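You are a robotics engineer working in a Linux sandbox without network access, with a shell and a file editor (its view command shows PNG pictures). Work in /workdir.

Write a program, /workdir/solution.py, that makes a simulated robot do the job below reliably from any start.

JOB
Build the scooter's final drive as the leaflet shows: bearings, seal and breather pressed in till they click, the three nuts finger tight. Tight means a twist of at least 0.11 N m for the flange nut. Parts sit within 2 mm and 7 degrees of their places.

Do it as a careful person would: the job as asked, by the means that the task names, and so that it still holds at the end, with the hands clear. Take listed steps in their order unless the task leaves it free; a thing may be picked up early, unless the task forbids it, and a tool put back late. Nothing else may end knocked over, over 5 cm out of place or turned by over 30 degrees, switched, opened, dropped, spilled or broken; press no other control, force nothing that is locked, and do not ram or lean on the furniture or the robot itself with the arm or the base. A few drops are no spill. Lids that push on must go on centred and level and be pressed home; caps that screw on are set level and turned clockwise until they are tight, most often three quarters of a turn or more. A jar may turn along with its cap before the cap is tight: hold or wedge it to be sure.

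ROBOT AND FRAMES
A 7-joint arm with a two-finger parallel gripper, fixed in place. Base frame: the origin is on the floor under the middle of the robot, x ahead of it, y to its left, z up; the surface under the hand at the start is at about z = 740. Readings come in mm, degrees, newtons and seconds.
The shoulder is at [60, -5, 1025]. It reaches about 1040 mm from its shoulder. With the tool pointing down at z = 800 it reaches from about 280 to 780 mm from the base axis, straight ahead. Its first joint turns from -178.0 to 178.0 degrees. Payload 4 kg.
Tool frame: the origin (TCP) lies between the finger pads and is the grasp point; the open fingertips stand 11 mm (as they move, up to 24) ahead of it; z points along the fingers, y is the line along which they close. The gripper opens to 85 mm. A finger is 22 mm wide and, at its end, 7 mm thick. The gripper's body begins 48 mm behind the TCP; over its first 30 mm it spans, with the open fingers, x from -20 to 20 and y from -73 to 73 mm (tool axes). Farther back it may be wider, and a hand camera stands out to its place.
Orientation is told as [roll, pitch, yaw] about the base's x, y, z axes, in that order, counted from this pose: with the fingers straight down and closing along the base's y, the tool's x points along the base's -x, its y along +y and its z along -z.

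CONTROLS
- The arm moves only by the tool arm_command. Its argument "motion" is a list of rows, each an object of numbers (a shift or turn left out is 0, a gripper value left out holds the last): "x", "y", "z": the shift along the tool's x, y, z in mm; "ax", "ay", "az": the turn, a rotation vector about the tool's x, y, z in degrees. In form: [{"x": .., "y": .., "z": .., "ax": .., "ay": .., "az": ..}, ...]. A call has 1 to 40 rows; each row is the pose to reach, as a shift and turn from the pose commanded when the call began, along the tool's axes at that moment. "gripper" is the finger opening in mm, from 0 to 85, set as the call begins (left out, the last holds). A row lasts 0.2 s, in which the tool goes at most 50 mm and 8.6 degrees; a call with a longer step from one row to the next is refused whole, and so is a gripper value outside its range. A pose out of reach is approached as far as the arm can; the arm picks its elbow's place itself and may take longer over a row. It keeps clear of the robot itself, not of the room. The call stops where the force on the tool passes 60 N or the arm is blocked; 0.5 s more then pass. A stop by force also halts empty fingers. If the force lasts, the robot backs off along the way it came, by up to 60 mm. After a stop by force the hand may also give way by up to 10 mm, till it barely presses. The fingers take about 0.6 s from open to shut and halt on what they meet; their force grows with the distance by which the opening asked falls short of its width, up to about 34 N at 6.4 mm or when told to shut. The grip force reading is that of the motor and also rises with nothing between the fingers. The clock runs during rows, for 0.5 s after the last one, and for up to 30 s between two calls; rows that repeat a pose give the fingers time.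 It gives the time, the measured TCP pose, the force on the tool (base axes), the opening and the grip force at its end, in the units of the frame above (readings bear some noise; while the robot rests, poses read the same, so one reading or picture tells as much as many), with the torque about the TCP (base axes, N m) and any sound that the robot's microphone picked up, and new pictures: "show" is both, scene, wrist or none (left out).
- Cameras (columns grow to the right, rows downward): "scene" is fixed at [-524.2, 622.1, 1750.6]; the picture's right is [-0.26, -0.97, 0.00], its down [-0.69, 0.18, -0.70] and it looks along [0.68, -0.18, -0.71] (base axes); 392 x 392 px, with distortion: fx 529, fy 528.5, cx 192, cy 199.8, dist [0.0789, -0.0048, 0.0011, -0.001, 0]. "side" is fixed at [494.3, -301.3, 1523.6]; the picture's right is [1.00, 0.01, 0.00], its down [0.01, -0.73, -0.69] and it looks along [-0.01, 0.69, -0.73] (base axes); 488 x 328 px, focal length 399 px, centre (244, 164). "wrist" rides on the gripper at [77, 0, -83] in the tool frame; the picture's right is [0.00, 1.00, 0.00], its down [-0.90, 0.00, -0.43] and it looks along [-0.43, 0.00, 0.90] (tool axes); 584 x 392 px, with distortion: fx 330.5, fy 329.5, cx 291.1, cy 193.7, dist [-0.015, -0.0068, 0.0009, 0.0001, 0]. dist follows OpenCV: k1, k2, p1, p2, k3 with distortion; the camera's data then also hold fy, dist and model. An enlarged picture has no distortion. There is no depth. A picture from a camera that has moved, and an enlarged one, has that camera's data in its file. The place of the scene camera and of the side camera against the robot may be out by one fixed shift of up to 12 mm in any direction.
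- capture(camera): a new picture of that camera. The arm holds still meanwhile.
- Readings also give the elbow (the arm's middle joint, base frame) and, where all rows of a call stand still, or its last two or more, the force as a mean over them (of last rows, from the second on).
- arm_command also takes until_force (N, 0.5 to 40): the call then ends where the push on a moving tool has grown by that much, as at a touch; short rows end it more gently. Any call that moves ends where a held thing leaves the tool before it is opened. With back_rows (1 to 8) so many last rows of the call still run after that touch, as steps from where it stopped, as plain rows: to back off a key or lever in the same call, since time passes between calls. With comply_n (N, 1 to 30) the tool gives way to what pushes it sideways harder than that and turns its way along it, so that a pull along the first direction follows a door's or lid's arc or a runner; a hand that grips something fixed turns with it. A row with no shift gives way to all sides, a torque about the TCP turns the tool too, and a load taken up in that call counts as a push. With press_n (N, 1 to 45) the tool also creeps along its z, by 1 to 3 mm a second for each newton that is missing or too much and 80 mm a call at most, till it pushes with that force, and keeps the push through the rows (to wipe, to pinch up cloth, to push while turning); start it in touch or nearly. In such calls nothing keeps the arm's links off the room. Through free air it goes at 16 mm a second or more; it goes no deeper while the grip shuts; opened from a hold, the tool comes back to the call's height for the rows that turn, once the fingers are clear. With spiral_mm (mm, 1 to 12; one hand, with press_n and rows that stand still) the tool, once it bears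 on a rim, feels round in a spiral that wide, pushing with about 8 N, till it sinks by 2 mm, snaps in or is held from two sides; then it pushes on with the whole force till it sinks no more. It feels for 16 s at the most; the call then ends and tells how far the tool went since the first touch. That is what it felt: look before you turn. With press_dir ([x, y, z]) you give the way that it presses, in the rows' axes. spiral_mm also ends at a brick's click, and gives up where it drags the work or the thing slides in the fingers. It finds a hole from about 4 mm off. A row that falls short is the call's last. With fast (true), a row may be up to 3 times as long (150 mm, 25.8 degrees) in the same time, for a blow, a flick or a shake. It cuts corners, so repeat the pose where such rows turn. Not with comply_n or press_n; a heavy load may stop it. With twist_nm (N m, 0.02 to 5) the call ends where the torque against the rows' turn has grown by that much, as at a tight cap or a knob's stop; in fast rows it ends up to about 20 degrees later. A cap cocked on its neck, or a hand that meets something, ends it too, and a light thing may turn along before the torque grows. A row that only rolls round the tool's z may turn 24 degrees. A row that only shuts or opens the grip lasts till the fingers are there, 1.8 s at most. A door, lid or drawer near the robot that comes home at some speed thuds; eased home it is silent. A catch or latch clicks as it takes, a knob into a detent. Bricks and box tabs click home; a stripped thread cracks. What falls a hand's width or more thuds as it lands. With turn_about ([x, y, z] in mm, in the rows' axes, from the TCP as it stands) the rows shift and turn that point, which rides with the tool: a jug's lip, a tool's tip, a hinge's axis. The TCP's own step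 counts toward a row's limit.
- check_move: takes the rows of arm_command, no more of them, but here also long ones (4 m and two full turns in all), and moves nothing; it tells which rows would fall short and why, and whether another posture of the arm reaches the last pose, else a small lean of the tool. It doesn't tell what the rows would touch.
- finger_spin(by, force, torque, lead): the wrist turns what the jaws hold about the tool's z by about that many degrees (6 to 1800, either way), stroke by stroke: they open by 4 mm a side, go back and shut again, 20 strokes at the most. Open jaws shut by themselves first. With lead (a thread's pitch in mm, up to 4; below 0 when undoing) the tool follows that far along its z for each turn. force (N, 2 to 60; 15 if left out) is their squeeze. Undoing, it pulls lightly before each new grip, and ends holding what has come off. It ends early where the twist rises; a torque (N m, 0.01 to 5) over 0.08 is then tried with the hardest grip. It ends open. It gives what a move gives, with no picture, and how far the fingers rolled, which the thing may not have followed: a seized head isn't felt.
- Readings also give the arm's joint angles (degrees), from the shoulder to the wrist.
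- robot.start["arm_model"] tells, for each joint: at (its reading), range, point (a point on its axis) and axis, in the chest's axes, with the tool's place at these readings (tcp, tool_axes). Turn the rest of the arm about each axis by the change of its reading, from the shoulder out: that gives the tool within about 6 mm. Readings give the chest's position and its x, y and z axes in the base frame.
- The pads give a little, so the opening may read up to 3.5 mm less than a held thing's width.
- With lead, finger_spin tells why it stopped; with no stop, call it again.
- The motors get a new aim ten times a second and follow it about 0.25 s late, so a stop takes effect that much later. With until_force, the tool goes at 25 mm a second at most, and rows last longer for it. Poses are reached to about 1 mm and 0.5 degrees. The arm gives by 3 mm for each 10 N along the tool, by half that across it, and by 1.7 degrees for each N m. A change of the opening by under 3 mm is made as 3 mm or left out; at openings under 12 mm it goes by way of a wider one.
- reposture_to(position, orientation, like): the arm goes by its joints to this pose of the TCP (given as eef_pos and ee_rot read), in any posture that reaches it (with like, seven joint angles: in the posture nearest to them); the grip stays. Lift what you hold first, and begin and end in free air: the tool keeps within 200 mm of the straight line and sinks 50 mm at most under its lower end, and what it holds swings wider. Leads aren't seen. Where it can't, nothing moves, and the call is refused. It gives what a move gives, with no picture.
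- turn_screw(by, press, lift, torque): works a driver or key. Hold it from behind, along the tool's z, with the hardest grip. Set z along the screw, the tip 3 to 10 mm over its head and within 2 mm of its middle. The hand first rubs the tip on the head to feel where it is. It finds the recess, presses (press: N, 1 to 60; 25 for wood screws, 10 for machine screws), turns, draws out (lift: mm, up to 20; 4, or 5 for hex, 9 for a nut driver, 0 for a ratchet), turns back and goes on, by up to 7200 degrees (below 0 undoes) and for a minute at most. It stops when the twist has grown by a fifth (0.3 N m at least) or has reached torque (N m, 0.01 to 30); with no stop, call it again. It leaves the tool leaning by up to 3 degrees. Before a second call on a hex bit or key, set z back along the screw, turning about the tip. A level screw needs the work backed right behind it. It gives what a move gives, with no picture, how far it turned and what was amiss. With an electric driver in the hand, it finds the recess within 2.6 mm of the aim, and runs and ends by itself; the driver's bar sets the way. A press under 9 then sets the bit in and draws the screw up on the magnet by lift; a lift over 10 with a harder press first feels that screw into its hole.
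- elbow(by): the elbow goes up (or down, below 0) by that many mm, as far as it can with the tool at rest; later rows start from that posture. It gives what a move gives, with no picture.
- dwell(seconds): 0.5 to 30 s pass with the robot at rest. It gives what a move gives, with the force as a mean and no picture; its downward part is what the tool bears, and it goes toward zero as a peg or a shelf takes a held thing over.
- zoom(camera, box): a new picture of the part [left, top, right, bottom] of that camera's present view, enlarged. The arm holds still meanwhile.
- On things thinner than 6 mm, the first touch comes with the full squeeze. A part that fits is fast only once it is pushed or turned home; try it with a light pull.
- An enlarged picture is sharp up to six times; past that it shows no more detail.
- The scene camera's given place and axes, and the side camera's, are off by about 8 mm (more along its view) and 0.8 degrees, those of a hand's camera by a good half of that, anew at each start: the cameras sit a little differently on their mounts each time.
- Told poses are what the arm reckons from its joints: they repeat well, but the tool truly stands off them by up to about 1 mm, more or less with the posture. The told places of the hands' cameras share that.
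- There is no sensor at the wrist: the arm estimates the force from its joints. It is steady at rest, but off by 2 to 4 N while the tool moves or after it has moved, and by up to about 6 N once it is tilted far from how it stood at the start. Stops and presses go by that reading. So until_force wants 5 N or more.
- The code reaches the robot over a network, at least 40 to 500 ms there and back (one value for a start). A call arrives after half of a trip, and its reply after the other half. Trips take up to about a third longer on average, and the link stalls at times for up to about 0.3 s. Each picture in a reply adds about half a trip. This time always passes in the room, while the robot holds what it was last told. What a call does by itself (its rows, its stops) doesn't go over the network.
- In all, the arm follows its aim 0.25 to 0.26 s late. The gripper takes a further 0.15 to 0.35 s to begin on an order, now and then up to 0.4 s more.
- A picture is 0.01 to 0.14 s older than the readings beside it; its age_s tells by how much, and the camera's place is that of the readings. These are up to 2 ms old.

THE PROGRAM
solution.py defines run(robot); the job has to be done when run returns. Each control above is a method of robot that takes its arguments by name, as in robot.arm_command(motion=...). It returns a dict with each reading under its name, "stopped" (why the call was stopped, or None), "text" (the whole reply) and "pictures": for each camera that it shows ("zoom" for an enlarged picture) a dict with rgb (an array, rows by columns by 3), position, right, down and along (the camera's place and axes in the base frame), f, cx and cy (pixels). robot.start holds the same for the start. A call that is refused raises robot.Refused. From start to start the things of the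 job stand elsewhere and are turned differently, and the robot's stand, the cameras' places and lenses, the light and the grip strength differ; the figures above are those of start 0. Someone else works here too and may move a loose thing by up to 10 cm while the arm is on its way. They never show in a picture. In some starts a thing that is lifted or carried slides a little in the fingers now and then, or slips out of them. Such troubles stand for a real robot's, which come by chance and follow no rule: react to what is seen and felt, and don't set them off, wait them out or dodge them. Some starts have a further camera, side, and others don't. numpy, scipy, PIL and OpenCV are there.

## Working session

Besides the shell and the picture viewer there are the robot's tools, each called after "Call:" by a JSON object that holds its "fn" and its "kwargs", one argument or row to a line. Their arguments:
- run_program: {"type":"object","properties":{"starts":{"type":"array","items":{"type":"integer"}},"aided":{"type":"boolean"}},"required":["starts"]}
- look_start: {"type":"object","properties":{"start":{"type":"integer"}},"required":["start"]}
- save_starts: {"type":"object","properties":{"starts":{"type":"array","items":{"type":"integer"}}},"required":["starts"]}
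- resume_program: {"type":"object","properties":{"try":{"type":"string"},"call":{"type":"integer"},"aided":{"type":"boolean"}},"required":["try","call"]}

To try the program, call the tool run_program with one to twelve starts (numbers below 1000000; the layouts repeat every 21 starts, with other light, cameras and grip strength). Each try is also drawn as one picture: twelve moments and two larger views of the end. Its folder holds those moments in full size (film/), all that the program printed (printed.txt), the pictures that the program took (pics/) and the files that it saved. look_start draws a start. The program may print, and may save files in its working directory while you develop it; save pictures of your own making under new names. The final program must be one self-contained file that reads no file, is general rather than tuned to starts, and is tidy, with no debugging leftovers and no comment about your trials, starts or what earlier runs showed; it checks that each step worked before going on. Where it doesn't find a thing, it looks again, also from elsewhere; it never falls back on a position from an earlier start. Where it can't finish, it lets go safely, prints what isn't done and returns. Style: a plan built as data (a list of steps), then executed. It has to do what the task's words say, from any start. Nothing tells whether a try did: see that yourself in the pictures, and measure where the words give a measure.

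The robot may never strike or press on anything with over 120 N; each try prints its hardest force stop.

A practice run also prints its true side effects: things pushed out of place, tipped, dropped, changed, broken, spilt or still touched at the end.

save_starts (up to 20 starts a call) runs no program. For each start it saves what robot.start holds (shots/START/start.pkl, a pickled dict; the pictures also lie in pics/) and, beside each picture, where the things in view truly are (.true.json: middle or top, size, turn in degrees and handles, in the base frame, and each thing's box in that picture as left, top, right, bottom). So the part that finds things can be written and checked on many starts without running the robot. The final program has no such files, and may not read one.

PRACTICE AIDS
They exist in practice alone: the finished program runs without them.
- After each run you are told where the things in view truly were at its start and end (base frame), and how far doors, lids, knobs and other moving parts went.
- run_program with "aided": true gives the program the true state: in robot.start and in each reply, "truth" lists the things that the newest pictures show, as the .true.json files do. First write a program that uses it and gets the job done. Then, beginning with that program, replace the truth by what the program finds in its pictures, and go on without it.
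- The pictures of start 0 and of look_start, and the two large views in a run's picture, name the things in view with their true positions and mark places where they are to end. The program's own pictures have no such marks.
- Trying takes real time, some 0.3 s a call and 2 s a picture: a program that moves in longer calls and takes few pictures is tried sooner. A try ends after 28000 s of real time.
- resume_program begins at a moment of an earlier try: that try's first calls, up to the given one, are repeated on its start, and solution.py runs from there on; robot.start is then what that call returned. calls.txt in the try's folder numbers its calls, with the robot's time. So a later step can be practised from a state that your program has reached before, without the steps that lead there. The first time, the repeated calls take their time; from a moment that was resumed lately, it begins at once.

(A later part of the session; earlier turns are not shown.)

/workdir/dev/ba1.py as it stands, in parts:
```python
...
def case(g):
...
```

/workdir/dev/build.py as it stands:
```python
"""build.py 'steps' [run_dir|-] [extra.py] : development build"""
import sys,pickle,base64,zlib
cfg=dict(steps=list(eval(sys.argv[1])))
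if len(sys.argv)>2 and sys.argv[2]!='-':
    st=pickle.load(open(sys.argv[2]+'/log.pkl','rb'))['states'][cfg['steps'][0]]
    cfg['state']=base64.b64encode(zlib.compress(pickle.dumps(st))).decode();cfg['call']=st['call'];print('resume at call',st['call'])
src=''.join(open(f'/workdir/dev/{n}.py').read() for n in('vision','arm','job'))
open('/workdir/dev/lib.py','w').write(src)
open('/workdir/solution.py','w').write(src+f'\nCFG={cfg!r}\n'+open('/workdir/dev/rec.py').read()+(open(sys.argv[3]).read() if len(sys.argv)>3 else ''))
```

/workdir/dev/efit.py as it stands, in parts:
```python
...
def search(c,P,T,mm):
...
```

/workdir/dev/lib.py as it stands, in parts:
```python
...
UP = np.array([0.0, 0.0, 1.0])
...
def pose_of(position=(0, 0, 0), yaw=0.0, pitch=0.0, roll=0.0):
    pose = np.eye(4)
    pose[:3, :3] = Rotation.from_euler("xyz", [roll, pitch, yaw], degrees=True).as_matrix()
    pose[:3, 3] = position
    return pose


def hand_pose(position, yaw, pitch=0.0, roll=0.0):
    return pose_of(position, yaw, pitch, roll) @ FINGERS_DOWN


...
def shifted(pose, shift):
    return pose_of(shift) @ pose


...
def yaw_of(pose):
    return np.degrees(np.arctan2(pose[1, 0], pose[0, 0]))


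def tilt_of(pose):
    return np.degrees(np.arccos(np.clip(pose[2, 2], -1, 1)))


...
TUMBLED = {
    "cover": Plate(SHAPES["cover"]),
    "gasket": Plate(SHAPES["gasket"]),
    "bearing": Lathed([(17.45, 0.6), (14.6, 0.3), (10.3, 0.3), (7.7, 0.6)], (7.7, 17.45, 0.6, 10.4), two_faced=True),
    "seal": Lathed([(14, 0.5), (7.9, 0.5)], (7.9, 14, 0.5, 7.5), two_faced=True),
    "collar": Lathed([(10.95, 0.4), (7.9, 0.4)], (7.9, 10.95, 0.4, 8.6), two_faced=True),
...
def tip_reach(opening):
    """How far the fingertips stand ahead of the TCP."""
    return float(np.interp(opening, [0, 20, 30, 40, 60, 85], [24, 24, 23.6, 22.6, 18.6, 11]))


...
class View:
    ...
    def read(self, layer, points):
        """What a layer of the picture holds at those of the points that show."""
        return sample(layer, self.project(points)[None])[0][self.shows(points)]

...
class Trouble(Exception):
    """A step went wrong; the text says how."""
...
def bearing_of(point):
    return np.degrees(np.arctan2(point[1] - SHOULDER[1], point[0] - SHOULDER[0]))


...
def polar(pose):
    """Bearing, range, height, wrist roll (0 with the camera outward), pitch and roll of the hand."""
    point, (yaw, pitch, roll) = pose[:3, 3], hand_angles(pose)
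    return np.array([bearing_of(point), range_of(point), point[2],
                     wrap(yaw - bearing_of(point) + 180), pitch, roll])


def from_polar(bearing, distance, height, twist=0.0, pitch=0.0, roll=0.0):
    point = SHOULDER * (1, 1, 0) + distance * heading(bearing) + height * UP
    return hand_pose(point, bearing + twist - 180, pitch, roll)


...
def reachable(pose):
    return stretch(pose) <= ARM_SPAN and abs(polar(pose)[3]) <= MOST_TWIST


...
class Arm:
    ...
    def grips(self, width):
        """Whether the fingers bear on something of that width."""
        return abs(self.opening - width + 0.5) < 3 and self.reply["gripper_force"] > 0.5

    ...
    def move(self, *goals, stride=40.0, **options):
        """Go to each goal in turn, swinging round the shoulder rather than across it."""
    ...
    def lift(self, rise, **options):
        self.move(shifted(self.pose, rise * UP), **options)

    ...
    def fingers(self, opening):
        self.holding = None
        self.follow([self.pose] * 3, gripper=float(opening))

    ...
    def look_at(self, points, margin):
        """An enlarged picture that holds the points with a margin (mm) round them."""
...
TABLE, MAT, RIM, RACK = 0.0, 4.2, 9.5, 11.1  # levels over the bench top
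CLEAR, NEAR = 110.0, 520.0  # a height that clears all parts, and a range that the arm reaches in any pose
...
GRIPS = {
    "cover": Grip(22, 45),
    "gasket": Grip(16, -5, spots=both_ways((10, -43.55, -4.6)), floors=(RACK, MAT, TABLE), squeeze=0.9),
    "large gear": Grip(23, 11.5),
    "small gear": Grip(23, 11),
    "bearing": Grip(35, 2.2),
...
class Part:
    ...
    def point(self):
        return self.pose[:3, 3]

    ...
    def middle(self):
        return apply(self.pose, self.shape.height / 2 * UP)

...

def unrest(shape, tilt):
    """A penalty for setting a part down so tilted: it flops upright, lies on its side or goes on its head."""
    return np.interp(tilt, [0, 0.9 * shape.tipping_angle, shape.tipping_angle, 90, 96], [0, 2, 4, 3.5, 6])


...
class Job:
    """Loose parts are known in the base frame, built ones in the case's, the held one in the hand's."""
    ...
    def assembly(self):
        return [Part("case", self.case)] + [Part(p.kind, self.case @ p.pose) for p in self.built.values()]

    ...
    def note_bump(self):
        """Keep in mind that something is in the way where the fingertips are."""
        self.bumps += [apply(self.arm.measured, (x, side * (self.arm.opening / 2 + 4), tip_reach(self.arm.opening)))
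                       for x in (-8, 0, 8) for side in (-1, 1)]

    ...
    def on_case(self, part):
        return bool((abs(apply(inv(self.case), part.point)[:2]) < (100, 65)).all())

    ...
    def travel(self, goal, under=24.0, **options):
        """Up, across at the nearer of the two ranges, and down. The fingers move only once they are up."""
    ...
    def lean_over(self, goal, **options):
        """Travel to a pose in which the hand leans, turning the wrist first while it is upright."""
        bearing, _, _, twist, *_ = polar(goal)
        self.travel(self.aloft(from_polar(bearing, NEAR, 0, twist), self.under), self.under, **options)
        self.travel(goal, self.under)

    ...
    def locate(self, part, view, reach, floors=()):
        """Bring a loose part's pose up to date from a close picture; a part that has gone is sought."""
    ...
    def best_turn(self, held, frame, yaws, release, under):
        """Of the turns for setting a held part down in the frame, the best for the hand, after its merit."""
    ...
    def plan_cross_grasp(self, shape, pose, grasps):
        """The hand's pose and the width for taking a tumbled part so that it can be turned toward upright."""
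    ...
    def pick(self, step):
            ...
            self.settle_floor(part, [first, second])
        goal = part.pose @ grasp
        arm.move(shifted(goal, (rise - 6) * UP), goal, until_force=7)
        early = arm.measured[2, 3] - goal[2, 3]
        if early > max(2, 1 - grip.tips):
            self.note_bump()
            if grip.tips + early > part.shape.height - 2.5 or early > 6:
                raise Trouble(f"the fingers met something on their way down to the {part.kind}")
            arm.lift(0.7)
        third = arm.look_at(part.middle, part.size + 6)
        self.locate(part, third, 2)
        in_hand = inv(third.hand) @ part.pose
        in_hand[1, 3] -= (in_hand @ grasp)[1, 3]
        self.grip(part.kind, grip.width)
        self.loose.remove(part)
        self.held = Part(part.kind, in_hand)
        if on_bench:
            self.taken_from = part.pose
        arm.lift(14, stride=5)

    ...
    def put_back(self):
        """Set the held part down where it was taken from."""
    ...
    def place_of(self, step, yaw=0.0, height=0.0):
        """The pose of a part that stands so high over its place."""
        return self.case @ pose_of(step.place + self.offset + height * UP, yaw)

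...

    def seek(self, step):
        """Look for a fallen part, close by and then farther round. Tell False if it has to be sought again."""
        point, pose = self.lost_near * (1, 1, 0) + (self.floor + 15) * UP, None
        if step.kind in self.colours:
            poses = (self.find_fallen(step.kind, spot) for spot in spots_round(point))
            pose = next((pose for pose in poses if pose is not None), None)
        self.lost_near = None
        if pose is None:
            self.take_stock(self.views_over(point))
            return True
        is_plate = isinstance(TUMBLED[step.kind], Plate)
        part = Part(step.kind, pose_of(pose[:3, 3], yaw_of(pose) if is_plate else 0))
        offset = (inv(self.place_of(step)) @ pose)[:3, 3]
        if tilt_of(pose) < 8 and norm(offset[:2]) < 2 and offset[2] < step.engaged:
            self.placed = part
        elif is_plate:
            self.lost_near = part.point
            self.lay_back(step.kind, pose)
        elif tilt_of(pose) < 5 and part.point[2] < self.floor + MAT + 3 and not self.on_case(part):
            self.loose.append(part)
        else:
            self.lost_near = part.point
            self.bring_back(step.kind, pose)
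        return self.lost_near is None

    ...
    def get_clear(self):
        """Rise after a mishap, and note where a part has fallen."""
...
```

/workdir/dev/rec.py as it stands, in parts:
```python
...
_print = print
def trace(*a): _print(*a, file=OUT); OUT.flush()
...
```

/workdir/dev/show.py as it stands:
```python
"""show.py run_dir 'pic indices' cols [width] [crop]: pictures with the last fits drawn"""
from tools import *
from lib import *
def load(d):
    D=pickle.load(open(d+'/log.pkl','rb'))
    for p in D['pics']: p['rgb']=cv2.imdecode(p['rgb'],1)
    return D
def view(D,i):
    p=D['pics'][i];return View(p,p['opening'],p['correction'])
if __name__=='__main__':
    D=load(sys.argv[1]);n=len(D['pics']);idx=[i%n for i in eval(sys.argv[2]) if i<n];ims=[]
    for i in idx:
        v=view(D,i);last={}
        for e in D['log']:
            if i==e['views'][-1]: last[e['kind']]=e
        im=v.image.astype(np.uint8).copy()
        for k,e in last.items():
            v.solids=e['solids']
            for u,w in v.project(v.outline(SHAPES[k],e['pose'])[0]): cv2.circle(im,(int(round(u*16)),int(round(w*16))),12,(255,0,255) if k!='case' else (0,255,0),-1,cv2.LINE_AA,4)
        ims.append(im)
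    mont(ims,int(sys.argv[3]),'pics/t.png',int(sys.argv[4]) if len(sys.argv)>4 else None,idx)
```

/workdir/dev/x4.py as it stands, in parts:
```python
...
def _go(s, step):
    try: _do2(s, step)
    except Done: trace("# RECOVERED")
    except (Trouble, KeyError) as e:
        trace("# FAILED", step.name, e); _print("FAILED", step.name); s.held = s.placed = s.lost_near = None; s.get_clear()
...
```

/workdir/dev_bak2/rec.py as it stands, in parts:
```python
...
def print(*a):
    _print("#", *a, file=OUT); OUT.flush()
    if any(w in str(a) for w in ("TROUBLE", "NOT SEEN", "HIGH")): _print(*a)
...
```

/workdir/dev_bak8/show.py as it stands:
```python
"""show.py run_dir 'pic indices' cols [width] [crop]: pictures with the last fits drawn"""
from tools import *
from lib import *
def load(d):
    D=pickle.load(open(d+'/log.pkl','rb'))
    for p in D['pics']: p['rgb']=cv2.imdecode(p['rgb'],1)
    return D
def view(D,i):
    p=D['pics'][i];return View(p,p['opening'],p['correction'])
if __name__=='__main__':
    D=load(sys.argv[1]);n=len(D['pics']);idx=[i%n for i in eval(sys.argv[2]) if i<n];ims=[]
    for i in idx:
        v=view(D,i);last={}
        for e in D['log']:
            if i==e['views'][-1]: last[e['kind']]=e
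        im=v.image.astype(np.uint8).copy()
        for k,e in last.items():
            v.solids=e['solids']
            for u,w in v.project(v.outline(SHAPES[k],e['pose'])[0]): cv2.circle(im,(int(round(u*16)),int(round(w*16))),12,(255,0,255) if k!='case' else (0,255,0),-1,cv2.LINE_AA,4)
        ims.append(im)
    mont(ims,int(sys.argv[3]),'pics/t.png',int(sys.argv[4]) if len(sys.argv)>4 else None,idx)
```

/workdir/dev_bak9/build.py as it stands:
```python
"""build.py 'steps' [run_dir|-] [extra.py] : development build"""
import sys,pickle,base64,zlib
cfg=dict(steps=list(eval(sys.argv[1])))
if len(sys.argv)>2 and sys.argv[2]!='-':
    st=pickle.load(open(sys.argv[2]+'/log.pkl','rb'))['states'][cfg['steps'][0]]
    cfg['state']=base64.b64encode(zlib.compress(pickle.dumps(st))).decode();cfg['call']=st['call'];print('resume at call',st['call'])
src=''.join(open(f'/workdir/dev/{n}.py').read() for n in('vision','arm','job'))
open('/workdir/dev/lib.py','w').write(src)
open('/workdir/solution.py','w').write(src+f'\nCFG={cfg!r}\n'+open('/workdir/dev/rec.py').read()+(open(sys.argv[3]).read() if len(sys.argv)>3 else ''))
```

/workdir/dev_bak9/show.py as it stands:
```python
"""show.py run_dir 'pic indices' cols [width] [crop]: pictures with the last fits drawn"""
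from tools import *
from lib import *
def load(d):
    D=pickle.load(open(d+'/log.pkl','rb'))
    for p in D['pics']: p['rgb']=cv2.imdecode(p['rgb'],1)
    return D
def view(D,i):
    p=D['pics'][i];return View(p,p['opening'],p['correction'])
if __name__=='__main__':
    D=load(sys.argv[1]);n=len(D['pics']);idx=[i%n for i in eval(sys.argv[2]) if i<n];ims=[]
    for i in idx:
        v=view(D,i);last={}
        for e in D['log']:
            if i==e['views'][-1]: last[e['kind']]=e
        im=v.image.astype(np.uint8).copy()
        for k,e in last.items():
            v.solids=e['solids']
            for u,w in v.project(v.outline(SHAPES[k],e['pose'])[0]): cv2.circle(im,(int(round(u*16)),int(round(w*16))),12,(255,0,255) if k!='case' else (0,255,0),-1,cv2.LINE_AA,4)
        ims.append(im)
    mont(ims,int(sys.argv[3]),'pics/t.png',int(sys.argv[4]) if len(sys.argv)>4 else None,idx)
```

```bash
cd /workdir && cat > dev/sum8.py <<'EOF'
import sys,re
for b in open(sys.argv[1]+'/trace.txt').read().split('=====')[1:]:
    L=b.split('\n'); g=lambda k:[l for l in L if k in l]
    t=g("until_force': 7"); c=g("'gripper': 2")
    f=lambda l:re.search(r'\] (\[.*?\]) F (\[.*?\]) w (\S+ \S+)',l).group(2,3)+(re.search(r't \S+ \[\S+ \S+ (\S+)\]',l).group(1),)
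    print(L[0].ljust(16),f(t[0])[2] if t else'',f(c[0]) if c else '',[x[2:] for x in g('# RESULT')+g('# SWUNG')+g('# T ')])
EOF
python3 dev/sum8.py runs/037_start84
```

```text
 46 2 4 0        767.5 ('[0.4, -0.3, 4.4]', '23.6 2.7', '769.4') ['RESULT [2. 0. 0.] 22.9 0.0']
 46 0.5 4 0      767.5 ('[1.9, 0.7, 3.2]', '24.5 1.9', '769.4') ['RESULT [-1. -1.  0.] 23.6 0.0']
 46 3.5 4 0      767.5 ('[2.7, 1.3, 6.1]', '23.6 1.3', '769.5') ['RESULT [-1.  0.  0.] 22.9 0.1']
 46 2 2.5 0      767.5 ('[3.0, -0.9, 2.2]', '25.1 0.2', '769.6') ['RESULT [-1.  0.  0.] 25.1 0.1']
 46 2 4 8        767.3 ('[-1.0, -0.5, 8.6]', '26.4 6.9', '768.2') ['RESULT [2. 0. 0.] 23.6 0.1']
 46 2 2.5 8      767.6 ('[2.6, 3.2, 5.5]', '27.6 10.0', '767.8') ['RESULT [ 0. -1.  9.] 27.6 9.4', 'SWUNG [ 0.  9. 10.] 27.6 9.4']
 46 2 6 8        767.3 ('[-0.3, -1.4, 6.5]', '26.7 17.9', '768.0') ['RESULT [3. 1. 0.] 20.5 0.1']
 38 1.5 4 0      768.5 ('[1.7, -0.6, 5.3]', '23.2 1.9', '770.4') ['RESULT [-1. -1.  0.] 22.3 0.1']
 38 1.5 4 8      768.3 ('[0.6, 0.3, 8.1]', '27.3 14.8', '769.0') ['RESULT [ 1. -1.  9.] 27.3 14.2', 'SWUNG [-2.  0.  9.] 27.3 13.3']
 52 2 4 8        766.5 ('[3.1, 2.5, 6.9]', '23.2 2.2', '768.1') ['RESULT [-1. -1.  0.] 22.3 0.1']
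 46 2 4 0        767.5 ('[2.8, 1.4, 3.6]', '23.9 1.9', '769.4') ['RESULT [-1.  0.  0.] 23.2 0.0']
 46 0.5 4 0      767.5 ('[2.6, 1.2, 5.7]', '23.2 2.2', '769.4') ['RESULT [-1. -1.  0.] 22.3 0.0']
 46 3.5 4 0      767.6 ('[1.1, -1.8, 5.2]', '23.9 0.5', '769.2') ['RESULT [0. 0. 0.] 23.6 0.1']
 46 2 2.5 0      767.6 ('[0.4, 0.3, 3.7]', '27.3 6.4', '768.1') ['RESULT [0. 0. 9.] 27.3 5.3', 'SWUNG [4. 2. 9.] 27.3 5.8']
 46 2 4 8        767.6 ('[0.0, -0.3, 5.8]', '27.3 11.9', '768.1') ['RESULT [-1. -1.  0.] 22.3 0.0']
 46 2 2.5 8      767.5 ('[3.5, 1.7, 3.0]', '25.1 0.1', '769.7') ['RESULT [0. 0. 0.] 25.1 0.0']
 46 2 6 8        767.6 ('[1.5, 2.2, 7.9]', '20.1 0.1', '769.3') ['RESULT [ 0. -1.  0.] 22.9 0.1']
 38 1.5 4 0      768.5 ('[0.4, -0.3, 6.8]', '23.2 1.1', '770.8') ['RESULT [0. 0. 0.] 23.2 0.0']
 38 1.5 4 8      768.3 ('[0.0, 1.3, 5.8]', '26.7 10.0', '769.1') ['RESULT [ 0. -1.  9.] 26.7 10.2', 'SWUNG [1. 3. 9.] 26.7 10.1']
 52 2 4 8        766.1 ('[0.4, 1.3, 8.8]', '23.2 1.4', '768.2') ['RESULT [0. 0. 0.] 22.3 0.1']
 46 2 4 0        767.5 ('[1.6, -1.8, 3.3]', '26.7 10.3', '768.2') ['RESULT [0. 0. 9.] 26.7 9.5', 'SWUNG [ 0. -1.  9.] 26.7 9.5']
 46 0.5 4 0      767.7 ('[1.7, 1.9, 4.0]', '27.3 13.6', '768.2') ['RESULT [ 1.  0. 10.] 27.3 13.1', 'SWUNG [ 1. -2.  9.] 27.3 12.1']
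 46 3.5 4 0      767.6 ('[0.0, 0.7, 3.7]', '27.6 13.8', '768.1') ['RESULT [ 0. -1.  9.] 27.6 13.1', 'SWUNG [-1.  2. 10.] 27.6 13.6']
 46 2 2.5 0      767.6 ('[2.2, -0.7, 1.7]', '35.3 0.1', '767.6') ['RESULT [ 0. -1.  0.] 23.9 0.0']
 46 2 4 8        767.6 ('[-1.0, -0.8, 6.5]', '26.4 9.4', '768.5') ['RESULT [1. 0. 0.] 33.2 0.0']
 46 2 2.5 8      767.4 ('[0.1, 1.3, 7.1]', '27.3 6.7', '767.9') ['RESULT [ 1. -1.  9.] 27.3 5.8', 'SWUNG [-1.  0.  9.] 26.7 5.7']
 46 2 6 8        767.4 ('[0.8, 0.8, 3.1]', '22.0 0.4', '769.7') ['RESULT [-1. -1.  0.] 21.7 0.1']
 38 1.5 4 0      768.6 ('[2.3, 2.2, 1.6]', '26.7 9.5', '769.1') ['RESULT [-1.  0.  0.] 23.2 0.0']
 38 1.5 4 8      768.4 ('[0.3, 1.2, 6.2]', '26.4 10.3', '769.5') ['RESULT [-1. -1.  0.] 22.9 0.1']
 52 2 4 8        766.3 ('[1.4, 0.2, 8.5]', '23.2 1.2', '768.1') ['RESULT [0. 0. 0.] 22.9 0.0']
```

```bash
cd /workdir && grep -l "DROP gasket" runs/*/trace.txt; for f in $(grep -l "DROP gasket" runs/*/trace.txt); do echo "## $f"; awk '/=== step 12/,/=== step 13/' $f | grep -E "^# |'gripper': (1[0-9]|20)\.[0-9]" | cut -c1-170 | grep -v -E "close|tumbled|TRUTH" | head -22; done 2>/dev/null | head -150; grep -l "washer is no longer" runs/*/printed.txt
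```

```text
runs/028_start0/trace.txt
runs/028_start13/trace.txt
runs/028_start17/trace.txt
runs/028_start3/trace.txt
runs/028_start5/trace.txt
runs/028_start8/trace.txt
runs/029_start0/trace.txt
runs/029_start13/trace.txt
runs/029_start16/trace.txt
runs/029_start17/trace.txt
runs/029_start3/trace.txt
runs/029_start8/trace.txt
## runs/028_start0/trace.txt
79 224s arm 3 {'gripper': 15.1} t 162.7 [145.3, 521.5, 770.6] [0.0, 0.1, -56.7] F [-1.0, -0.8, 1.3] w 23.5 1.5 e 1301  stopped in row 3: the held thing left the tool; the
# TROUBLE the fingers missed the gasket
88 239s arm 3 {'gripper': 15.1} t 178.1 [144.5, 521.9, 770.5] [-0.1, 0.1, -54.7] F [0.9, -2.1, 0.9] w 16.0 3.0 e 1300  
# DROP gasket 0.59
# TROUBLE dropped
# find_fallen (([315.7, 534.3, 772.9], 24, -41), 'case', [-188.0, -65.0, 32.0]) cpu 23
# plan_cross_grasp (array([  65.,  544.,  775., -116.,    3.,  -19.]), 16, 'room 28.6', 'low 4.5') cpu 0
118 342s arm 3 {'gripper': 15.1} t 259.0 [291.2, 492.6, 776.7] [-18.8, 3.4, 129.1] F [-2.4, -2.5, 4.2] w 15.6 0.2 e 1321  
120 354s arm 3 {'gripper': 14.95} t 262.9 [289.6, 491.5, 776.8] [-18.6, 3.5, 129.1] F [-2.4, -2.7, 2.8] w 16.0 4.0 e 1320  
133 381s arm 3 {'gripper': 15.1} t 287.7 [145.9, 517.3, 770.7] [-0.1, 0.0, -51.0] F [1.1, -0.1, -0.2] w 16.0 3.6 e 1295  
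# DROP gasket 0.83
# TROUBLE dropped
# find_fallen (([418.5, 499.1, 762.2], 10, -42), 'case', [-89.0, -21.0, 21.0]) cpu 26
# plan_cross_grasp (array([ 54., 568., 778.,  81.,   2.,   7.]), 16, 'room 3.7', 'low 10.7') cpu 0
161 463s arm 3 {'gripper': 15.1} t 365.5 [394.8, 460.4, 778.4] [6.9, 2.5, -45.0] F [0.0, -0.6, 1.7] w 16.0 3.3 e 1302  
174 495s arm 3 {'gripper': 15.1} t 390.1 [145.3, 516.3, 771.3] [-0.1, 0.0, -50.7] F [0.3, -1.2, 1.0] w 16.0 3.4 e 1303  
# DROP gasket 0.22
# TROUBLE dropped
# find_fallen (([227.7, 550.5, 750.5], 4, -44), 'case', [-264.0, -112.0, 10.0]) cpu 24
# plan_cross_grasp (array([  74.,  533.,  772., -122.,    7.,    3.]), 16, 'room 37.2', 'low 5.3') cpu 0
203 576s arm 3 {'gripper': 15.1} t 469.3 [205.9, 512.8, 772.3] [3.4, 7.5, 132.4] F [-0.8, -0.1, 0.8] w 16.0 2.3 e 1273  
215 602s arm 3 {'gripper': 15.1} t 493.5 [144.1, 516.4, 771.0] [0.0, 0.0, -51.1] F [-0.9, -1.4, -0.4] w 16.0 3.1 e 1300  
## runs/028_start13/trace.txt
77 242s arm 3 {'gripper': 15.1} t 167.5 [116.9, 498.7, 770.1] [-0.1, -0.2, -47.8] F [0.2, 1.1, 0.3] w 20.0 2.2 e 1309  stopped in row 3: the held thing left the tool; the
# TROUBLE the fingers missed the gasket
86 257s arm 3 {'gripper': 15.1} t 184.4 [115.9, 498.4, 770.1] [-0.1, 0.1, -45.8] F [0.0, 1.1, -0.2] w 16.1 3.0 e 1307  
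# DROP gasket 0.51
# TROUBLE dropped
# find_fallen (([295.5, 501.8, 753.9], 3, -45), 'case', [-167.0, -84.0, 14.0]) cpu 23
# plan_cross_grasp (array([  66.,  509.,  771., -115.,    8.,   -3.]), 16, 'room 51.4', 'low 5.0') cpu 0
115 351s arm 3 {'gripper': 15.1} t 267.9 [271.1, 462.9, 771.4] [-2.9, 7.9, 130.3] F [0.6, 1.2, 1.5] w 16.1 1.9 e 1307  
127 377s arm 3 {'gripper': 15.1} t 294.2 [115.2, 497.5, 770.8] [0.0, 0.1, -46.1] F [-0.7, 1.9, 1.4] w 16.1 3.8 e 1303  
# DROP gasket 0.6
# TROUBLE dropped
# find_fallen (([309.0, 497.0, 751.9], 1, -45), 'case', [-155.0, -75.0, 12.0]) cpu 5
# plan_cross_grasp (array([ 64., 512., 770.,  67.,  -1.,  -0.]), 16, 'room 37.9', 'low 6.4') cpu 0
155 429s arm 3 {'gripper': 15.1} t 353.8 [285.8, 458.4, 770.5] [0.0, -0.7, -49.0] F [-1.3, 0.8, -0.7] w 16.1 3.3 e 1305  
167 456s arm 3 {'gripper': 15.1} t 378.9 [114.3, 496.6, 770.5] [0.1, -0.1, -46.6] F [-0.5, 0.8, 0.3] w 16.1 3.7 e 1310  
# DROP gasket 0.64
# TROUBLE dropped
# find_fallen (([328.7, 492.0, 758.1], 9, -47), 'case', [-140.0, -62.0, 18.0]) cpu 22
# plan_cross_grasp (array([ 62., 514., 772.,  68.,   6.,   8.]), 16, 'room 21.8', 'low 4.6') cpu 0
195 546s arm 3 {'gripper': 15.1} t 457.5 [301.5, 452.9, 772.2] [8.4, 6.3, -50.4] F [-0.6, -0.2, 0.2] w 16.1 2.0 e 1330  
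207 572s arm 3 {'gripper': 15.1} t 482.7 [113.3, 496.9, 770.6] [-0.1, 0.1, -46.2] F [0.6, 2.1, 0.1] w 16.1 2.4 e 1311  
# TROUBLE the gasket catches on a stud
## runs/028_start17/trace.txt
77 236s arm 3 {'gripper': 15.1} t 169.5 [372.9, 310.3, 771.7] [0.1, 0.0, -95.7] F [0.5, 2.9, 2.8] w 16.0 2.0 e 1340  stopped in row 3: the held thing left the tool; the c
# DROP gasket 0.94
# TROUBLE dropped
# find_fallen (([574.6, 88.3, 762.0], 10, -79), 'case', [-64.0, -5.0, 21.0]) cpu 30
# plan_cross_grasp (array([  9., 478., 782.,  89.,   8.,   4.]), 16, 'room -2.2', 'low 14.0') cpu 0
106 343s arm 3 {'gripper': 15.1} t 258.3 [532.4, 71.5, 785.1] [3.9, 8.2, -82.7] F [-0.7, 1.7, 3.1] w 15.6 0.0 e 1328  
108 347s arm 3 {'gripper': 14.95} t 261.8 [532.4, 71.5, 785.1] [3.9, 8.2, -82.7] F [-0.7, 1.8, 3.3] w 15.6 0.0 e 1328  
110 350s arm 3 {'gripper': 14.8} t 265.1 [532.4, 71.5, 785.2] [3.9, 8.2, -82.7] F [-0.8, 1.8, 3.2] w 14.4 0.1 e 1328  
# TROUBLE the fingers missed the gasket
# find_fallen (([574.0, 90.5, 761.8], 11, -79), 'case', [-66.0, -5.0, 20.0]) cpu 29
# plan_cross_grasp (array([  9., 478., 781.,  88.,  -1.,   4.]), 16, 'room -3.1', 'low 14.3') cpu 0
137 447s arm 3 {'gripper': 15.1} t 347.0 [531.8, 74.6, 784.4] [3.7, -0.7, -82.8] F [-0.8, 1.0, 2.6] w 15.6 0.0 e 1337  
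139 450s arm 3 {'gripper': 14.95} t 350.5 [531.8, 74.6, 784.4] [3.7, -0.7, -82.8] F [-1.0, 1.5, 2.7] w 14.4 0.1 e 1336  
# TROUBLE the fingers missed the gasket
# find_fallen (([573.6, 91.5, 761.5], 10, -79), 'case', [-67.0, -6.0, 20.0]) cpu 30
# plan_cross_grasp (array([  9., 477., 779.,  87., -10.,   4.]), 16, 'room -3.7', 'low 11.1') cpu 0
166 542s arm 3 {'gripper': 15.1} t 432.3 [531.0, 78.0, 791.7] [3.9, -9.9, -83.6] F [-0.6, 2.4, 3.4] w 15.2 0.1 e 1340  
168 545s arm 3 {'gripper': 14.95} t 435.8 [531.0, 77.9, 791.7] [3.9, -9.9, -83.6] F [-0.7, 2.1, 3.3] w 15.2 0.1 e 1340  
170 547s arm 3 {'gripper': 14.8} t 439.1 [531.0, 78.0, 791.7] [3.9, -9.9, -83.6] F [-0.5, 2.1, 3.3] w 15.2 0.0 e 1340  
# TROUBLE the fingers missed the gasket
# find_fallen (([573.6, 91.4, 761.6], 11, -79), 'case', [-67.0, -6.0, 20.0]) cpu 30
# plan_cross_grasp (array([  9., 477., 779.,  87., -10.,   4.]), 16, 'room -3.9', 'low 11.3') cpu 0
## runs/028_start3/trace.txt
77 228s arm 3 {'gripper': 15.1} t 159.3 [67.0, 542.0, 770.3] [-0.2, 0.0, -49.5] F [-1.1, 0.6, -0.1] w 16.1 1.5 e 1292  
79 232s arm 3 {'gripper': 14.95} t 162.8 [67.0, 542.0, 770.3] [-0.2, 0.0, -49.5] F [-1.1, 0.6, -0.2] w 16.1 3.3 e 1292  
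# DROP gasket 0.27
# TROUBLE dropped
# find_fallen (([204.0, 558.7, 774.0], 22, -40), 'case', [-167.0, -90.0, 34.0]) cpu 24
# plan_cross_grasp (array([  77.,  530.,  777., -124.,   -5.,  -16.]), 16, 'room 31.1', 'low 8.0') cpu 0
108 323s arm 3 {'gripper': 15.1} t 244.2 [181.0, 515.4, 777.3] [-16.3, -5.4, 132.8] F [0.4, 0.4, 0.8] w 16.1 1.4 e 1338  
110 328s arm 3 {'gripper': 14.95} t 247.7 [181.0, 515.4, 777.3] [-16.3, -5.4, 132.8] F [0.4, 0.4, 0.8] w 16.1 3.7 e 1338  
123 355s arm 3 {'gripper': 15.1} t 274.1 [67.1, 541.6, 770.2] [-0.2, -0.1, -49.6] F [0.1, 0.9, 1.3] w 16.1 3.6 e 1280  
# DROP gasket 0.48
# TROUBLE dropped
# find_fallen (([204.5, 557.9, 773.6], 22, -40), 'case', [-166.0, -90.0, 34.0]) cpu 23
# plan_cross_grasp (array([  77.,  529.,  777., -123.,   -5.,  -17.]), 16, 'room 31.3', 'low 7.5') cpu 0
152 444s arm 3 {'gripper': 15.1} t 355.2 [182.5, 515.0, 776.5] [-16.4, -5.3, 133.3] F [-0.1, 0.7, 1.6] w 16.1 2.1 e 1337  
165 472s arm 3 {'gripper': 15.1} t 381.3 [66.6, 540.5, 770.6] [0.1, 0.0, -49.1] F [-0.3, 1.1, 0.9] w 16.1 3.7 e 1282  
# DROP gasket 0.4
# TROUBLE dropped
# find_fallen (([190.2, 561.0, 772.8], 24, -42), 'case', [-177.0, -99.0, 33.0]) cpu 23
# plan_cross_grasp (array([  79.,  530.,  773., -128.,    1.,  -23.]), 16, 'room 31.9', 'low 2.8') cpu 0
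194 559s arm 3 {'gripper': 15.1} t 463.1 [165.7, 519.2, 772.5] [-23.0, 1.3, 130.0] F [0.4, 1.1, 0.6] w 16.1 1.3 e 1280  
196 563s arm 3 {'gripper': 14.95} t 466.5 [165.7, 519.2, 772.5] [-23.0, 1.3, 130.0] F [0.4, 1.0, 0.5] w 16.1 3.2 e 1280  
209 593s arm 3 {'gripper': 15.1} t 493.1 [66.4, 540.2, 770.0] [0.0, -0.1, -49.3] F [0.4, 0.3, 1.7] w 16.1 3.6 e 1299  
## runs/028_start5/trace.txt
78 258s arm 3 {'gripper': 15.1} t 172.2 [173.8, 387.4, 771.5] [0.0, 0.0, 137.5] F [0.6, 0.6, -0.1] w 16.0 1.2 e 1356  
80 260s arm 3 {'gripper': 14.95} t 175.4 [173.8, 387.4, 771.5] [0.0, 0.0, 137.5] F [0.7, 0.5, -0.1] w 16.0 2.7 e 1356  
# DROP gasket 0.54
# TROUBLE dropped
# find_fallen (([340.7, 420.1, 752.0], 5, 0), 'case', [-47.0, 223.0, 11.0]) cpu 22
# plan_cross_grasp (array([ 52., 476., 775., 122.,   5.,  -3.]), 16, 'room 38.8', 'low 8.1') cpu 0
108 350s arm 3 {'gripper': 15.1} t 251.7 [349.5, 377.9, 774.6] [-2.8, 5.0, -5.1] F [0.2, -0.2, -0.1] w 16.0 4.2 e 1294  
121 383s arm 3 {'gripper': 15.1} t 279.9 [173.6, 387.4, 771.6] [-0.1, -0.2, 138.2] F [2.9, -1.1, -1.5] w 16.0 3.7 e 1356  
# DROP gasket 0.28
# TROUBLE dropped
# find_fallen (([244.7, 431.5, 751.0], 4, -23), 'case', [-111.0, 296.0, 10.0]) cpu 23
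# plan_cross_grasp (array([ 65., 427., 773., -92.,   7.,   3.]), 16, 'room 48.8', 'low 5.4') cpu 0
150 477s arm 3 {'gripper': 15.1} t 362.3 [236.7, 389.0, 772.9] [3.4, 7.2, 153.5] F [0.6, 0.0, -0.7] w 16.0 2.5 e 1341  
162 504s arm 3 {'gripper': 15.1} t 388.8 [173.7, 387.4, 771.5] [0.0, -0.2, 137.9] F [-0.6, 1.3, -0.3] w 16.0 4.0 e 1357  
# DROP gasket 0.64
# TROUBLE dropped
# find_fallen (([357.5, 412.5, 752.6], 7, 5), 'case', [-40.0, 206.0, 11.0]) cpu 22
# plan_cross_grasp (array([ 50., 483., 768., -50.,   3.,  -4.]), 16, 'room 50.6', 'low 0.7') cpu 0
191 587s arm 3 {'gripper': 15.1} t 469.1 [370.9, 368.4, 767.5] [-4.3, 3.1, 179.4] F [2.3, 0.1, -0.3] w 16.0 3.2 e 1338  
204 621s arm 3 {'gripper': 15.1} t 499.0 [173.7, 385.9, 771.6] [-0.3, 0.0, 137.6] F [1.1, 0.5, 0.4] w 16.0 2.9 e 1359  
# TROUBLE the gasket catches on a stud
228 687s arm 3 {'gripper': 15.1} t 546.7 [172.5, 386.7, 772.0] [0.1, 0.0, 137.2] F [0.5, -1.0, -0.5] w 16.0 3.3 e 1359  
## runs/028_start8/trace.txt
78 242s arm 3 {'gripper': 15.1} t 158.6 [121.2, 398.1, 770.3] [0.2, -0.1, -47.9] F [1.4, 0.4, 1.4] w 15.8 0.7 e 1352  
80 245s arm 3 {'gripper': 14.95} t 161.8 [121.2, 398.1, 770.3] [0.2, -0.1, -47.9] F [1.4, 0.3, 1.3] w 15.8 2.7 e 1352  
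# DROP gasket 0.62
# TROUBLE dropped
# find_fallen (([312.2, 421.0, 768.7], 19, -81), 'case', [14.0, -158.0, 28.0]) cpu 23
# plan_cross_grasp (array([ 62., 452., 787.,  33.,  18.,  -7.]), 16, 'room 37.4', 'low 17.9') cpu 0
108 336s arm 3 {'gripper': 15.1} t 234.5 [273.6, 397.6, 786.4] [-6.9, 18.1, -85.5] F [1.1, 0.9, 1.8] w 15.8 1.2 e 1344  
110 342s arm 3 {'gripper': 14.95} t 237.7 [273.6, 397.6, 786.4] [-6.9, 18.1, -85.5] F [1.1, 1.0, 1.6] w 15.8 2.2 e 1344  
122 365s arm 3 {'gripper': 15.1} t 260.8 [119.7, 399.3, 770.3] [0.0, 0.0, -47.6] F [1.7, 0.8, 0.5] w 15.8 3.4 e 1348  
# DROP gasket 0.97
# TROUBLE dropped
# find_fallen (([408.3, 373.3, 760.0], 22, -116), 'case', [6.0, -51.0, 19.0]) cpu 27
# plan_cross_grasp (array([ 52., 489., 761.,   8.,   1.,  22.]), 16, 'room 4.4', 'low -9.9') cpu 0
151 453s arm 3 {'gripper': 15.1} t 339.3 [358.3, 386.1, 769.0] [22.1, 1.3, -120.0] F [1.8, 1.1, -0.3] w 15.1 0.1 e 1316  
153 456s arm 3 {'gripper': 14.95} t 342.6 [358.3, 386.1, 769.0] [22.1, 1.3, -120.0] F [1.7, 1.2, -0.4] w 15.1 0.1 e 1316  
155 459s arm 3 {'gripper': 14.8} t 345.6 [358.3, 386.1, 769.0] [22.1, 1.3, -120.0] F [1.8, 1.2, -0.3] w 14.4 0.1 e 1316  
# TROUBLE the fingers missed the gasket
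# find_fallen (([408.2, 373.3, 760.1], 23, -116), 'case', [6.0, -51.0, 19.0]) cpu 28
# plan_cross_grasp (array([ 52., 489., 760.,   8.,   2.,  23.]), 16, 'room -1.9', 'low -10.5') cpu 0
182 553s arm 3 {'gripper': 15.1} t 421.0 [358.2, 386.4, 769.1] [22.6, 1.9, -120.2] F [0.9, 1.4, 0.7] w 14.8 0.1 e 1316  
# TROUBLE the fingers missed the gasket
# find_fallen (([408.2, 373.6, 761.0], 22, -116), 'case', [6.0, -51.0, 20.0]) cpu 29
## runs/029_start0/trace.txt
79 219s arm 3 {'gripper': 15.1} t 158.5 [148.4, 516.4, 771.7] [-0.2, 0.1, -56.6] F [-0.4, -1.7, 1.2] w 16.0 1.1 e 1305  
81 223s arm 3 {'gripper': 14.95} t 161.6 [148.4, 516.4, 771.7] [-0.2, 0.1, -56.6] F [-0.4, -1.8, 1.2] w 16.0 3.0 e 1305  
# DROP gasket 0.93
# TROUBLE dropped
# find_fallen (([455.5, 489.2, 763.6], 11, -45), 'case', [-55.0, -3.0, 22.0]) cpu 100
# plan_cross_grasp (array([ 51., 584., 780.,  80.,  -9.,   5.]), 16, 'room -3.4', 'low 11.7') cpu 0
110 541s arm 3 {'gripper': 15.1} t 276.4 [428.5, 452.9, 788.7] [5.0, -9.1, -49.3] F [-0.1, -1.8, 1.4] w 15.0 0.1 e 1287  
# TROUBLE the fingers missed the gasket
# find_fallen (([455.6, 489.1, 763.7], 11, -45), 'case', [-55.0, -3.0, 22.0]) cpu 102
# plan_cross_grasp (array([ 51., 584., 780.,  80.,  -9.,   5.]), 16, 'room -3.6', 'low 11.9') cpu 0
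137 879s arm 3 {'gripper': 15.1} t 385.0 [428.2, 453.3, 788.4] [5.0, -9.3, -49.3] F [0.1, -0.1, -0.1] w 15.6 0.1 e 1289  
runs/011_start1/printed.txt
runs/011_start3/printed.txt
runs/011_start7/printed.txt
```

```bash
cd /workdir && cat dev/x6.py; IDX=$(grep -A12 "=== step 9 washer" runs/030_start65/trace.txt | grep "zoom pic" | awk '{print $4}' | tr '\n' ','); IDX2=$(grep -A22 "=== step 12" runs/030_start65/trace.txt | grep "zoom pic" | awk '{print $4}' | tr '\n' ','); python3 dev/show.py runs/030_start65 "[$IDX $IDX2]" 3 600
```

```text
# ---- deliberate drops of gasket and cover, on the move
DROPS = {12: 2, 13: 2}
_place = Job.place
def _drop(s, step):
    k = FULL.index(step); rng = np.random.default_rng(int(abs(s.case[0, 3]) * 1000) + 17 * k + DROPS.get(k, 0))
    if DROPS.get(k, 0) == 0: return _place(s, step)
    DROPS[k] -= 1; share = rng.uniform(0.1, 1.0) ** 0.7
    here, there = polar(s.aloft(s.arm.pose, s.under)), polar(s.aloft(s.hand_at(step, 0, 0), s.under))
    s.travel(from_polar(*(here + (there - here) * max(share - 0.25, 0))), s.under)
    s.arm.holding = None
    s.arm.move(from_polar(*(here + (there - here) * min(share + 0.1, 1))), gripper=GRIPS[step.kind].width + 10.0)
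    trace("# DROP", step.kind, round(share, 2))
    raise Trouble("dropped")
Job.place = _drop
_do2 = Job.do
def _go(s, step):
    try: _do2(s, step)
    except Trouble as e:
        trace("# FAILED", step.name, e); _print("FAILED", step.name); s.held = s.placed = s.lost_near = None; s.get_clear()
Job.do = _go
TRIES = 9
_spots = spots_round
def spots_round(point): return _spots(point)[:1]
```

View /workdir/pics/t.png

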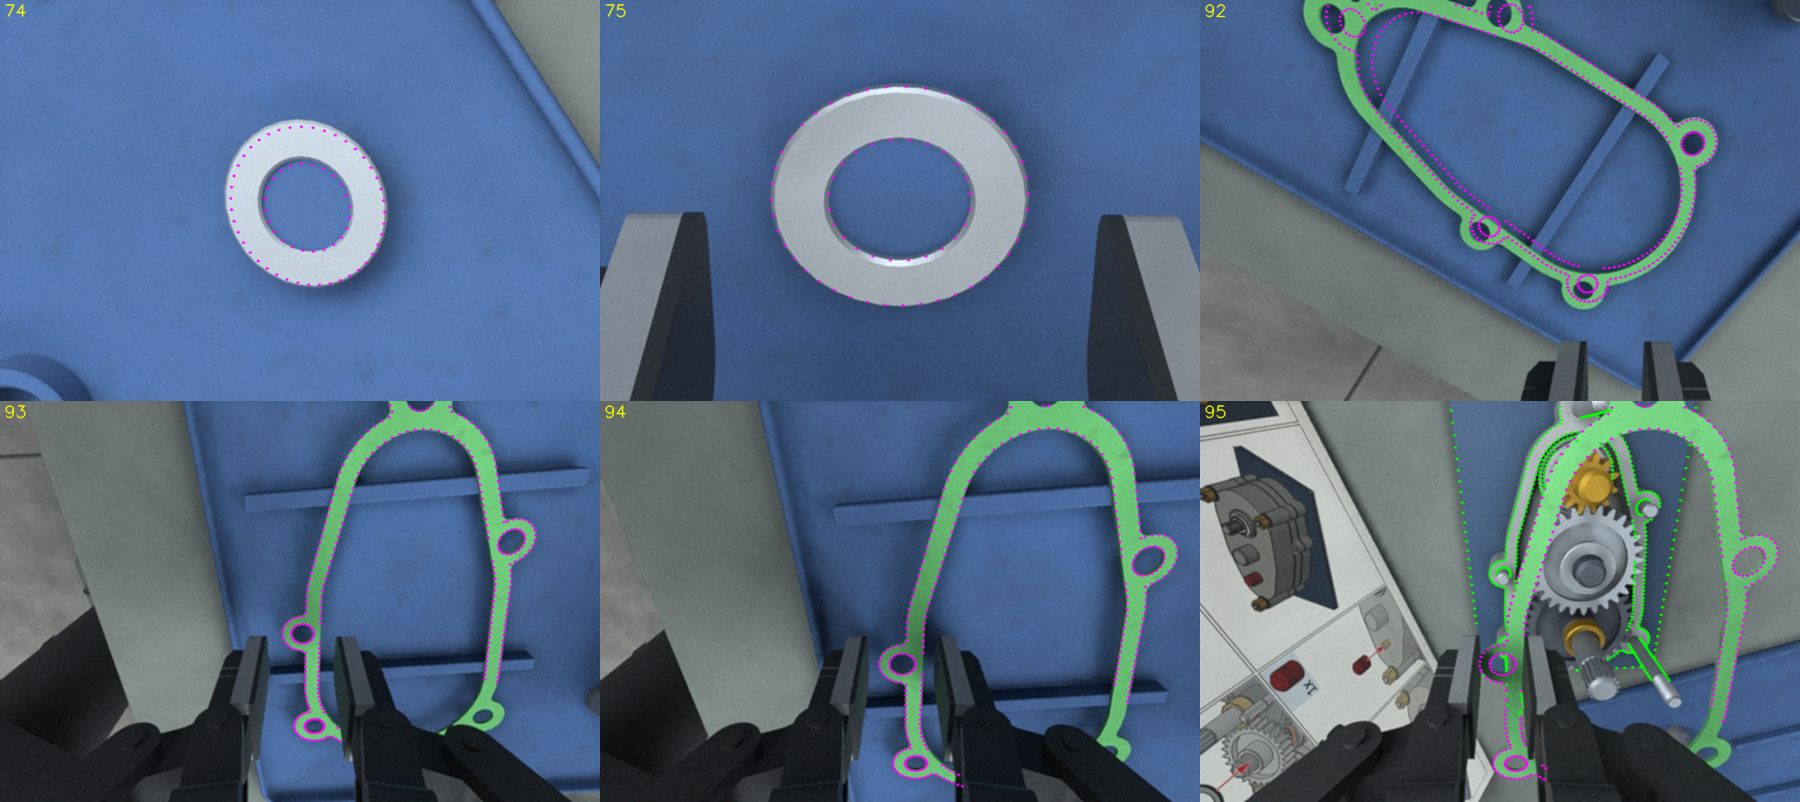

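```bash
cd /workdir && python3 - <<'EOF'
s=open('dev/job.py').read()
s=s.replace('''def unrest(shape, tilt):''','''def corner_grasps(pose, width):
    """The same for a flat ring: the hand leans, with the pads' corners poised a little beyond its middle."""
    for yaw in range(0, 360, 15):
        hand = pose @ pose_of(yaw=yaw) @ hand_pose((-1.5, 0, 4), 0, 42) @ pose_of((11, 0, -tip_reach(width)))
        if reachable(hand):
            yield hand, width, 0


def unrest(shape, tilt):''')
s=s.replace('''            arm.lift(0.7)
        third =''','''            arm.lift(0.7)
        elif early > 3 and part.kind == "washer":
            self.pinch_up(part)
            raise Trouble("the washer lay flat and had to be set on its stand again")
        third =''')
s=s.replace('''    def seek(self, step):''','''    def pinch_up(self, part):
        """Bring a washer that lies flat back to its stand. The fingertips are rounded and ride over so thin
        an edge unless they are pressed on the ground, and even so they don't catch it every time."""
        arm, width = self.arm, GRIPS[part.kind].width
        hand = self.plan_cross_grasp(TUMBLED[part.kind], part.pose, corner_grasps(part.pose, width))[0]
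        offset = shifted(hand, -part.point - 4 * UP)
        self.lean_over(shifted(hand, 20 * UP), gripper=width + 9.0)
        for _ in range(8):
            self.locate(part, arm.look_at(part.middle, part.size + 8), 4)
            hand = shifted(offset, part.point)
            arm.move(shifted(hand, 6 * UP), shifted(hand, -4 * UP), until_force=7)
            if arm.measured[2, 3] > hand[2, 3] + 3:
                self.note_bump()
                break
            arm.move(shifted(arm.measured, -3 * UP))
            arm.fingers(width - 3)
            arm.lift(16, stride=5)
            if arm.grips(width) and arm.reply["gripper_force"] > 2:
                self.loose.remove(part)
                self.held, arm.holding = Part(part.kind, inv(hand) @ part.pose), width
                stand = self.taken_from[:3, 3]
                yaws = yaw_of(part.pose) + bearing_of(stand) - bearing_of(part.point) + np.arange(-60, 61, 15)
                self.taken_from = pose_of(stand, self.best_turn(self.held, pose_of(stand), yaws, 0, self.under)[1])
                self.put_back()
                return
            arm.fingers(width + 9)
        raise Trouble(f"the fingers can't pinch up the {part.kind}")

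    def seek(self, step):''')
s=s.replace('''        elif tilt_of(pose) < 5 and part.point[2] < self.floor + MAT + 3 and not self.on_case(part):
            self.loose.append(part)''','''        elif tilt_of(pose) < 5 and (on_bench or step.kind == "washer"):
            self.loose.append(part)''')
s=s.replace('''        offset = (inv(self.place_of(step)) @ pose)[:3, 3]
        if tilt_of''','''        offset = (inv(self.place_of(step)) @ pose)[:3, 3]
        on_bench = part.point[2] < self.floor + MAT + 3 and not self.on_case(part)
        if tilt_of''')
open('dev/job.py','w').write(s)
EOF
diff dev_bak9/job.py dev/job.py; grep -n "^def pose_of" -A8 dev/vision.py; grep -n "^def shifted" -A6 dev/vision.py;  grep -n "^def hand_pose" -A5 dev/vision.py; grep -n "^def levelled" -A10 dev/vision.py
cat > dev/x9.py <<'EOF'

# ---- deliberate drops of the washer on the way; once recovered it is put back
DROPS = {9: 3}
class Done(Exception): pass
def _drop(s, step):
    k = FULL.index(step); rng = np.random.default_rng(int(abs(s.case[0, 3]) * 1000) + 17 * k + DROPS.get(k, 0))
    if DROPS.get(k, 0) == 0:
        s.arm.lift(25); s.put_back(); raise Done
    DROPS[k] -= 1
    for _ in range(300):
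        share = rng.uniform(0.1, 0.8); here, there = polar(s.arm.pose), polar(s.case @ pose_of(step.place))
        b, r = (here + (there - here) * share)[:2] + rng.normal(0, 1, 2) * (2, 40)
        goal = from_polar(b, min(r, 680), s.floor + CLEAR + s.under, here[3], here[4])
        if min(norm(p.point[:2] - goal[:2, 3]) - p.shape.radius for p in s.loose + s.assembly()) > 40: break
    s.travel(goal); s.arm.fingers(GRIPS[step.kind].width + 25)
    trace("# DROP", step.kind, goal[:3, 3])
    raise Trouble("dropped")
Job.place = _drop
_do2 = Job.do
def _go(s, step):
    try: _do2(s, step)
    except Done: trace("# RECOVERED"); _print("RECOVERED")
    except (Trouble, KeyError) as e:
        trace("# FAILED", step.name, e); _print("FAILED", step.name); s.held = s.placed = s.lost_near = None; s.get_clear()
Job.do = _go
_spots = spots_round
def spots_round(point): return _spots(point)[:3]
Job.plan_placing = lambda s, step, held, under: (0, 0)
EOF
python3 dev/build.py "[9]" - dev/x9.py && python3 dev/lint.py dev/lib.py
```

```text
152a153,160
> def corner_grasps(pose, width):
>     """The same for a flat ring: the hand leans, with the pads' corners poised a little beyond its middle."""
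>     for yaw in range(0, 360, 15):
>         hand = pose @ pose_of(yaw=yaw) @ hand_pose((-1.5, 0, 4), 0, 42) @ pose_of((11, 0, -tip_reach(width)))
>         if reachable(hand):
>             yield hand, width, 0
> 
> 
584a593,595
>         elif early > 3 and part.kind == "washer":
>             self.pinch_up(part)
>             raise Trouble("the washer lay flat and had to be set on its stand again")
867a879,906
>     def pinch_up(self, part):
>         """Bring a washer that lies flat back to its stand. The fingertips are rounded and ride over so thin
>         an edge unless they are pressed on the ground, and even so they don't catch it every time."""
>         arm, width = self.arm, GRIPS[part.kind].width
>         hand = self.plan_cross_grasp(TUMBLED[part.kind], part.pose, corner_grasps(part.pose, width))[0]
>         offset = shifted(hand, -part.point - 4 * UP)
>         self.lean_over(shifted(hand, 20 * UP), gripper=width + 9.0)
>         for _ in range(8):
>             self.locate(part, arm.look_at(part.middle, part.size + 8), 4)
>             hand = shifted(offset, part.point)
>             arm.move(shifted(hand, 6 * UP), shifted(hand, -4 * UP), until_force=7)
>             if arm.measured[2, 3] > hand[2, 3] + 3:
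>                 self.note_bump()
>                 break
>             arm.move(shifted(arm.measured, -3 * UP))
>             arm.fingers(width - 3)
>             arm.lift(16, stride=5)
>             if arm.grips(width) and arm.reply["gripper_force"] > 2:
>                 self.loose.remove(part)
>                 self.held, arm.holding = Part(part.kind, inv(hand) @ part.pose), width
>                 stand = self.taken_from[:3, 3]
>                 yaws = yaw_of(part.pose) + bearing_of(stand) - bearing_of(part.point) + np.arange(-60, 61, 15)
>                 self.taken_from = pose_of(stand, self.best_turn(self.held, pose_of(stand), yaws, 0, self.under)[1])
>                 self.put_back()
>                 return
>             arm.fingers(width + 9)
>         raise Trouble(f"the fingers can't pinch up the {part.kind}")
> 
880a920
>         on_bench = part.point[2] < self.floor + MAT + 3 and not self.on_case(part)
886c926
<         elif tilt_of(pose) < 5 and part.point[2] < self.floor + MAT + 3 and not self.on_case(part):
---
>         elif tilt_of(pose) < 5 and (on_bench or step.kind == "washer"):
24:def pose_of(position=(0, 0, 0), yaw=0.0, pitch=0.0, roll=0.0):
25-    pose = np.eye(4)
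26-    pose[:3, :3] = Rotation.from_euler("xyz", [roll, pitch, yaw], degrees=True).as_matrix()
27-    pose[:3, 3] = position
28-    return pose
29-
30-
31-def hand_pose(position, yaw, pitch=0.0, roll=0.0):
32-    return pose_of(position, yaw, pitch, roll) @ FINGERS_DOWN
44:def shifted(pose, shift):
45-    return pose_of(shift) @ pose
46-
47-
48-def nudged(pose, step):
49-    """The pose shifted by step[:3] and turned about its own origin by step[3:], in outer axes."""
50-    out = shifted(pose, step[:3])
31:def hand_pose(position, yaw, pitch=0.0, roll=0.0):
32-    return pose_of(position, yaw, pitch, roll) @ FINGERS_DOWN
33-
34-
35-def hand_angles(pose):
36-    """Yaw, pitch and roll of the hand."""
861:def levelled(shape, pose):
862-    """The same attitude, told with the y axis level and a two-faced part the right way up."""
863-    x, y, z = pose[:3, 2] * (np.copysign(1, pose[2, 2]) if shape.two_faced else 1)
864-    angles = np.degrees([np.arctan2(y, x), np.arctan2(np.hypot(x, y), z)])
865-    return pose_of(apply(pose, shape.middle), *angles) @ pose_of(-shape.middle)
undefined set()
unused ['run']
Lathed {'solids', 'radius'}
Plate {'height', 'radius', 'solids'}
long lines [] lines 2068
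```

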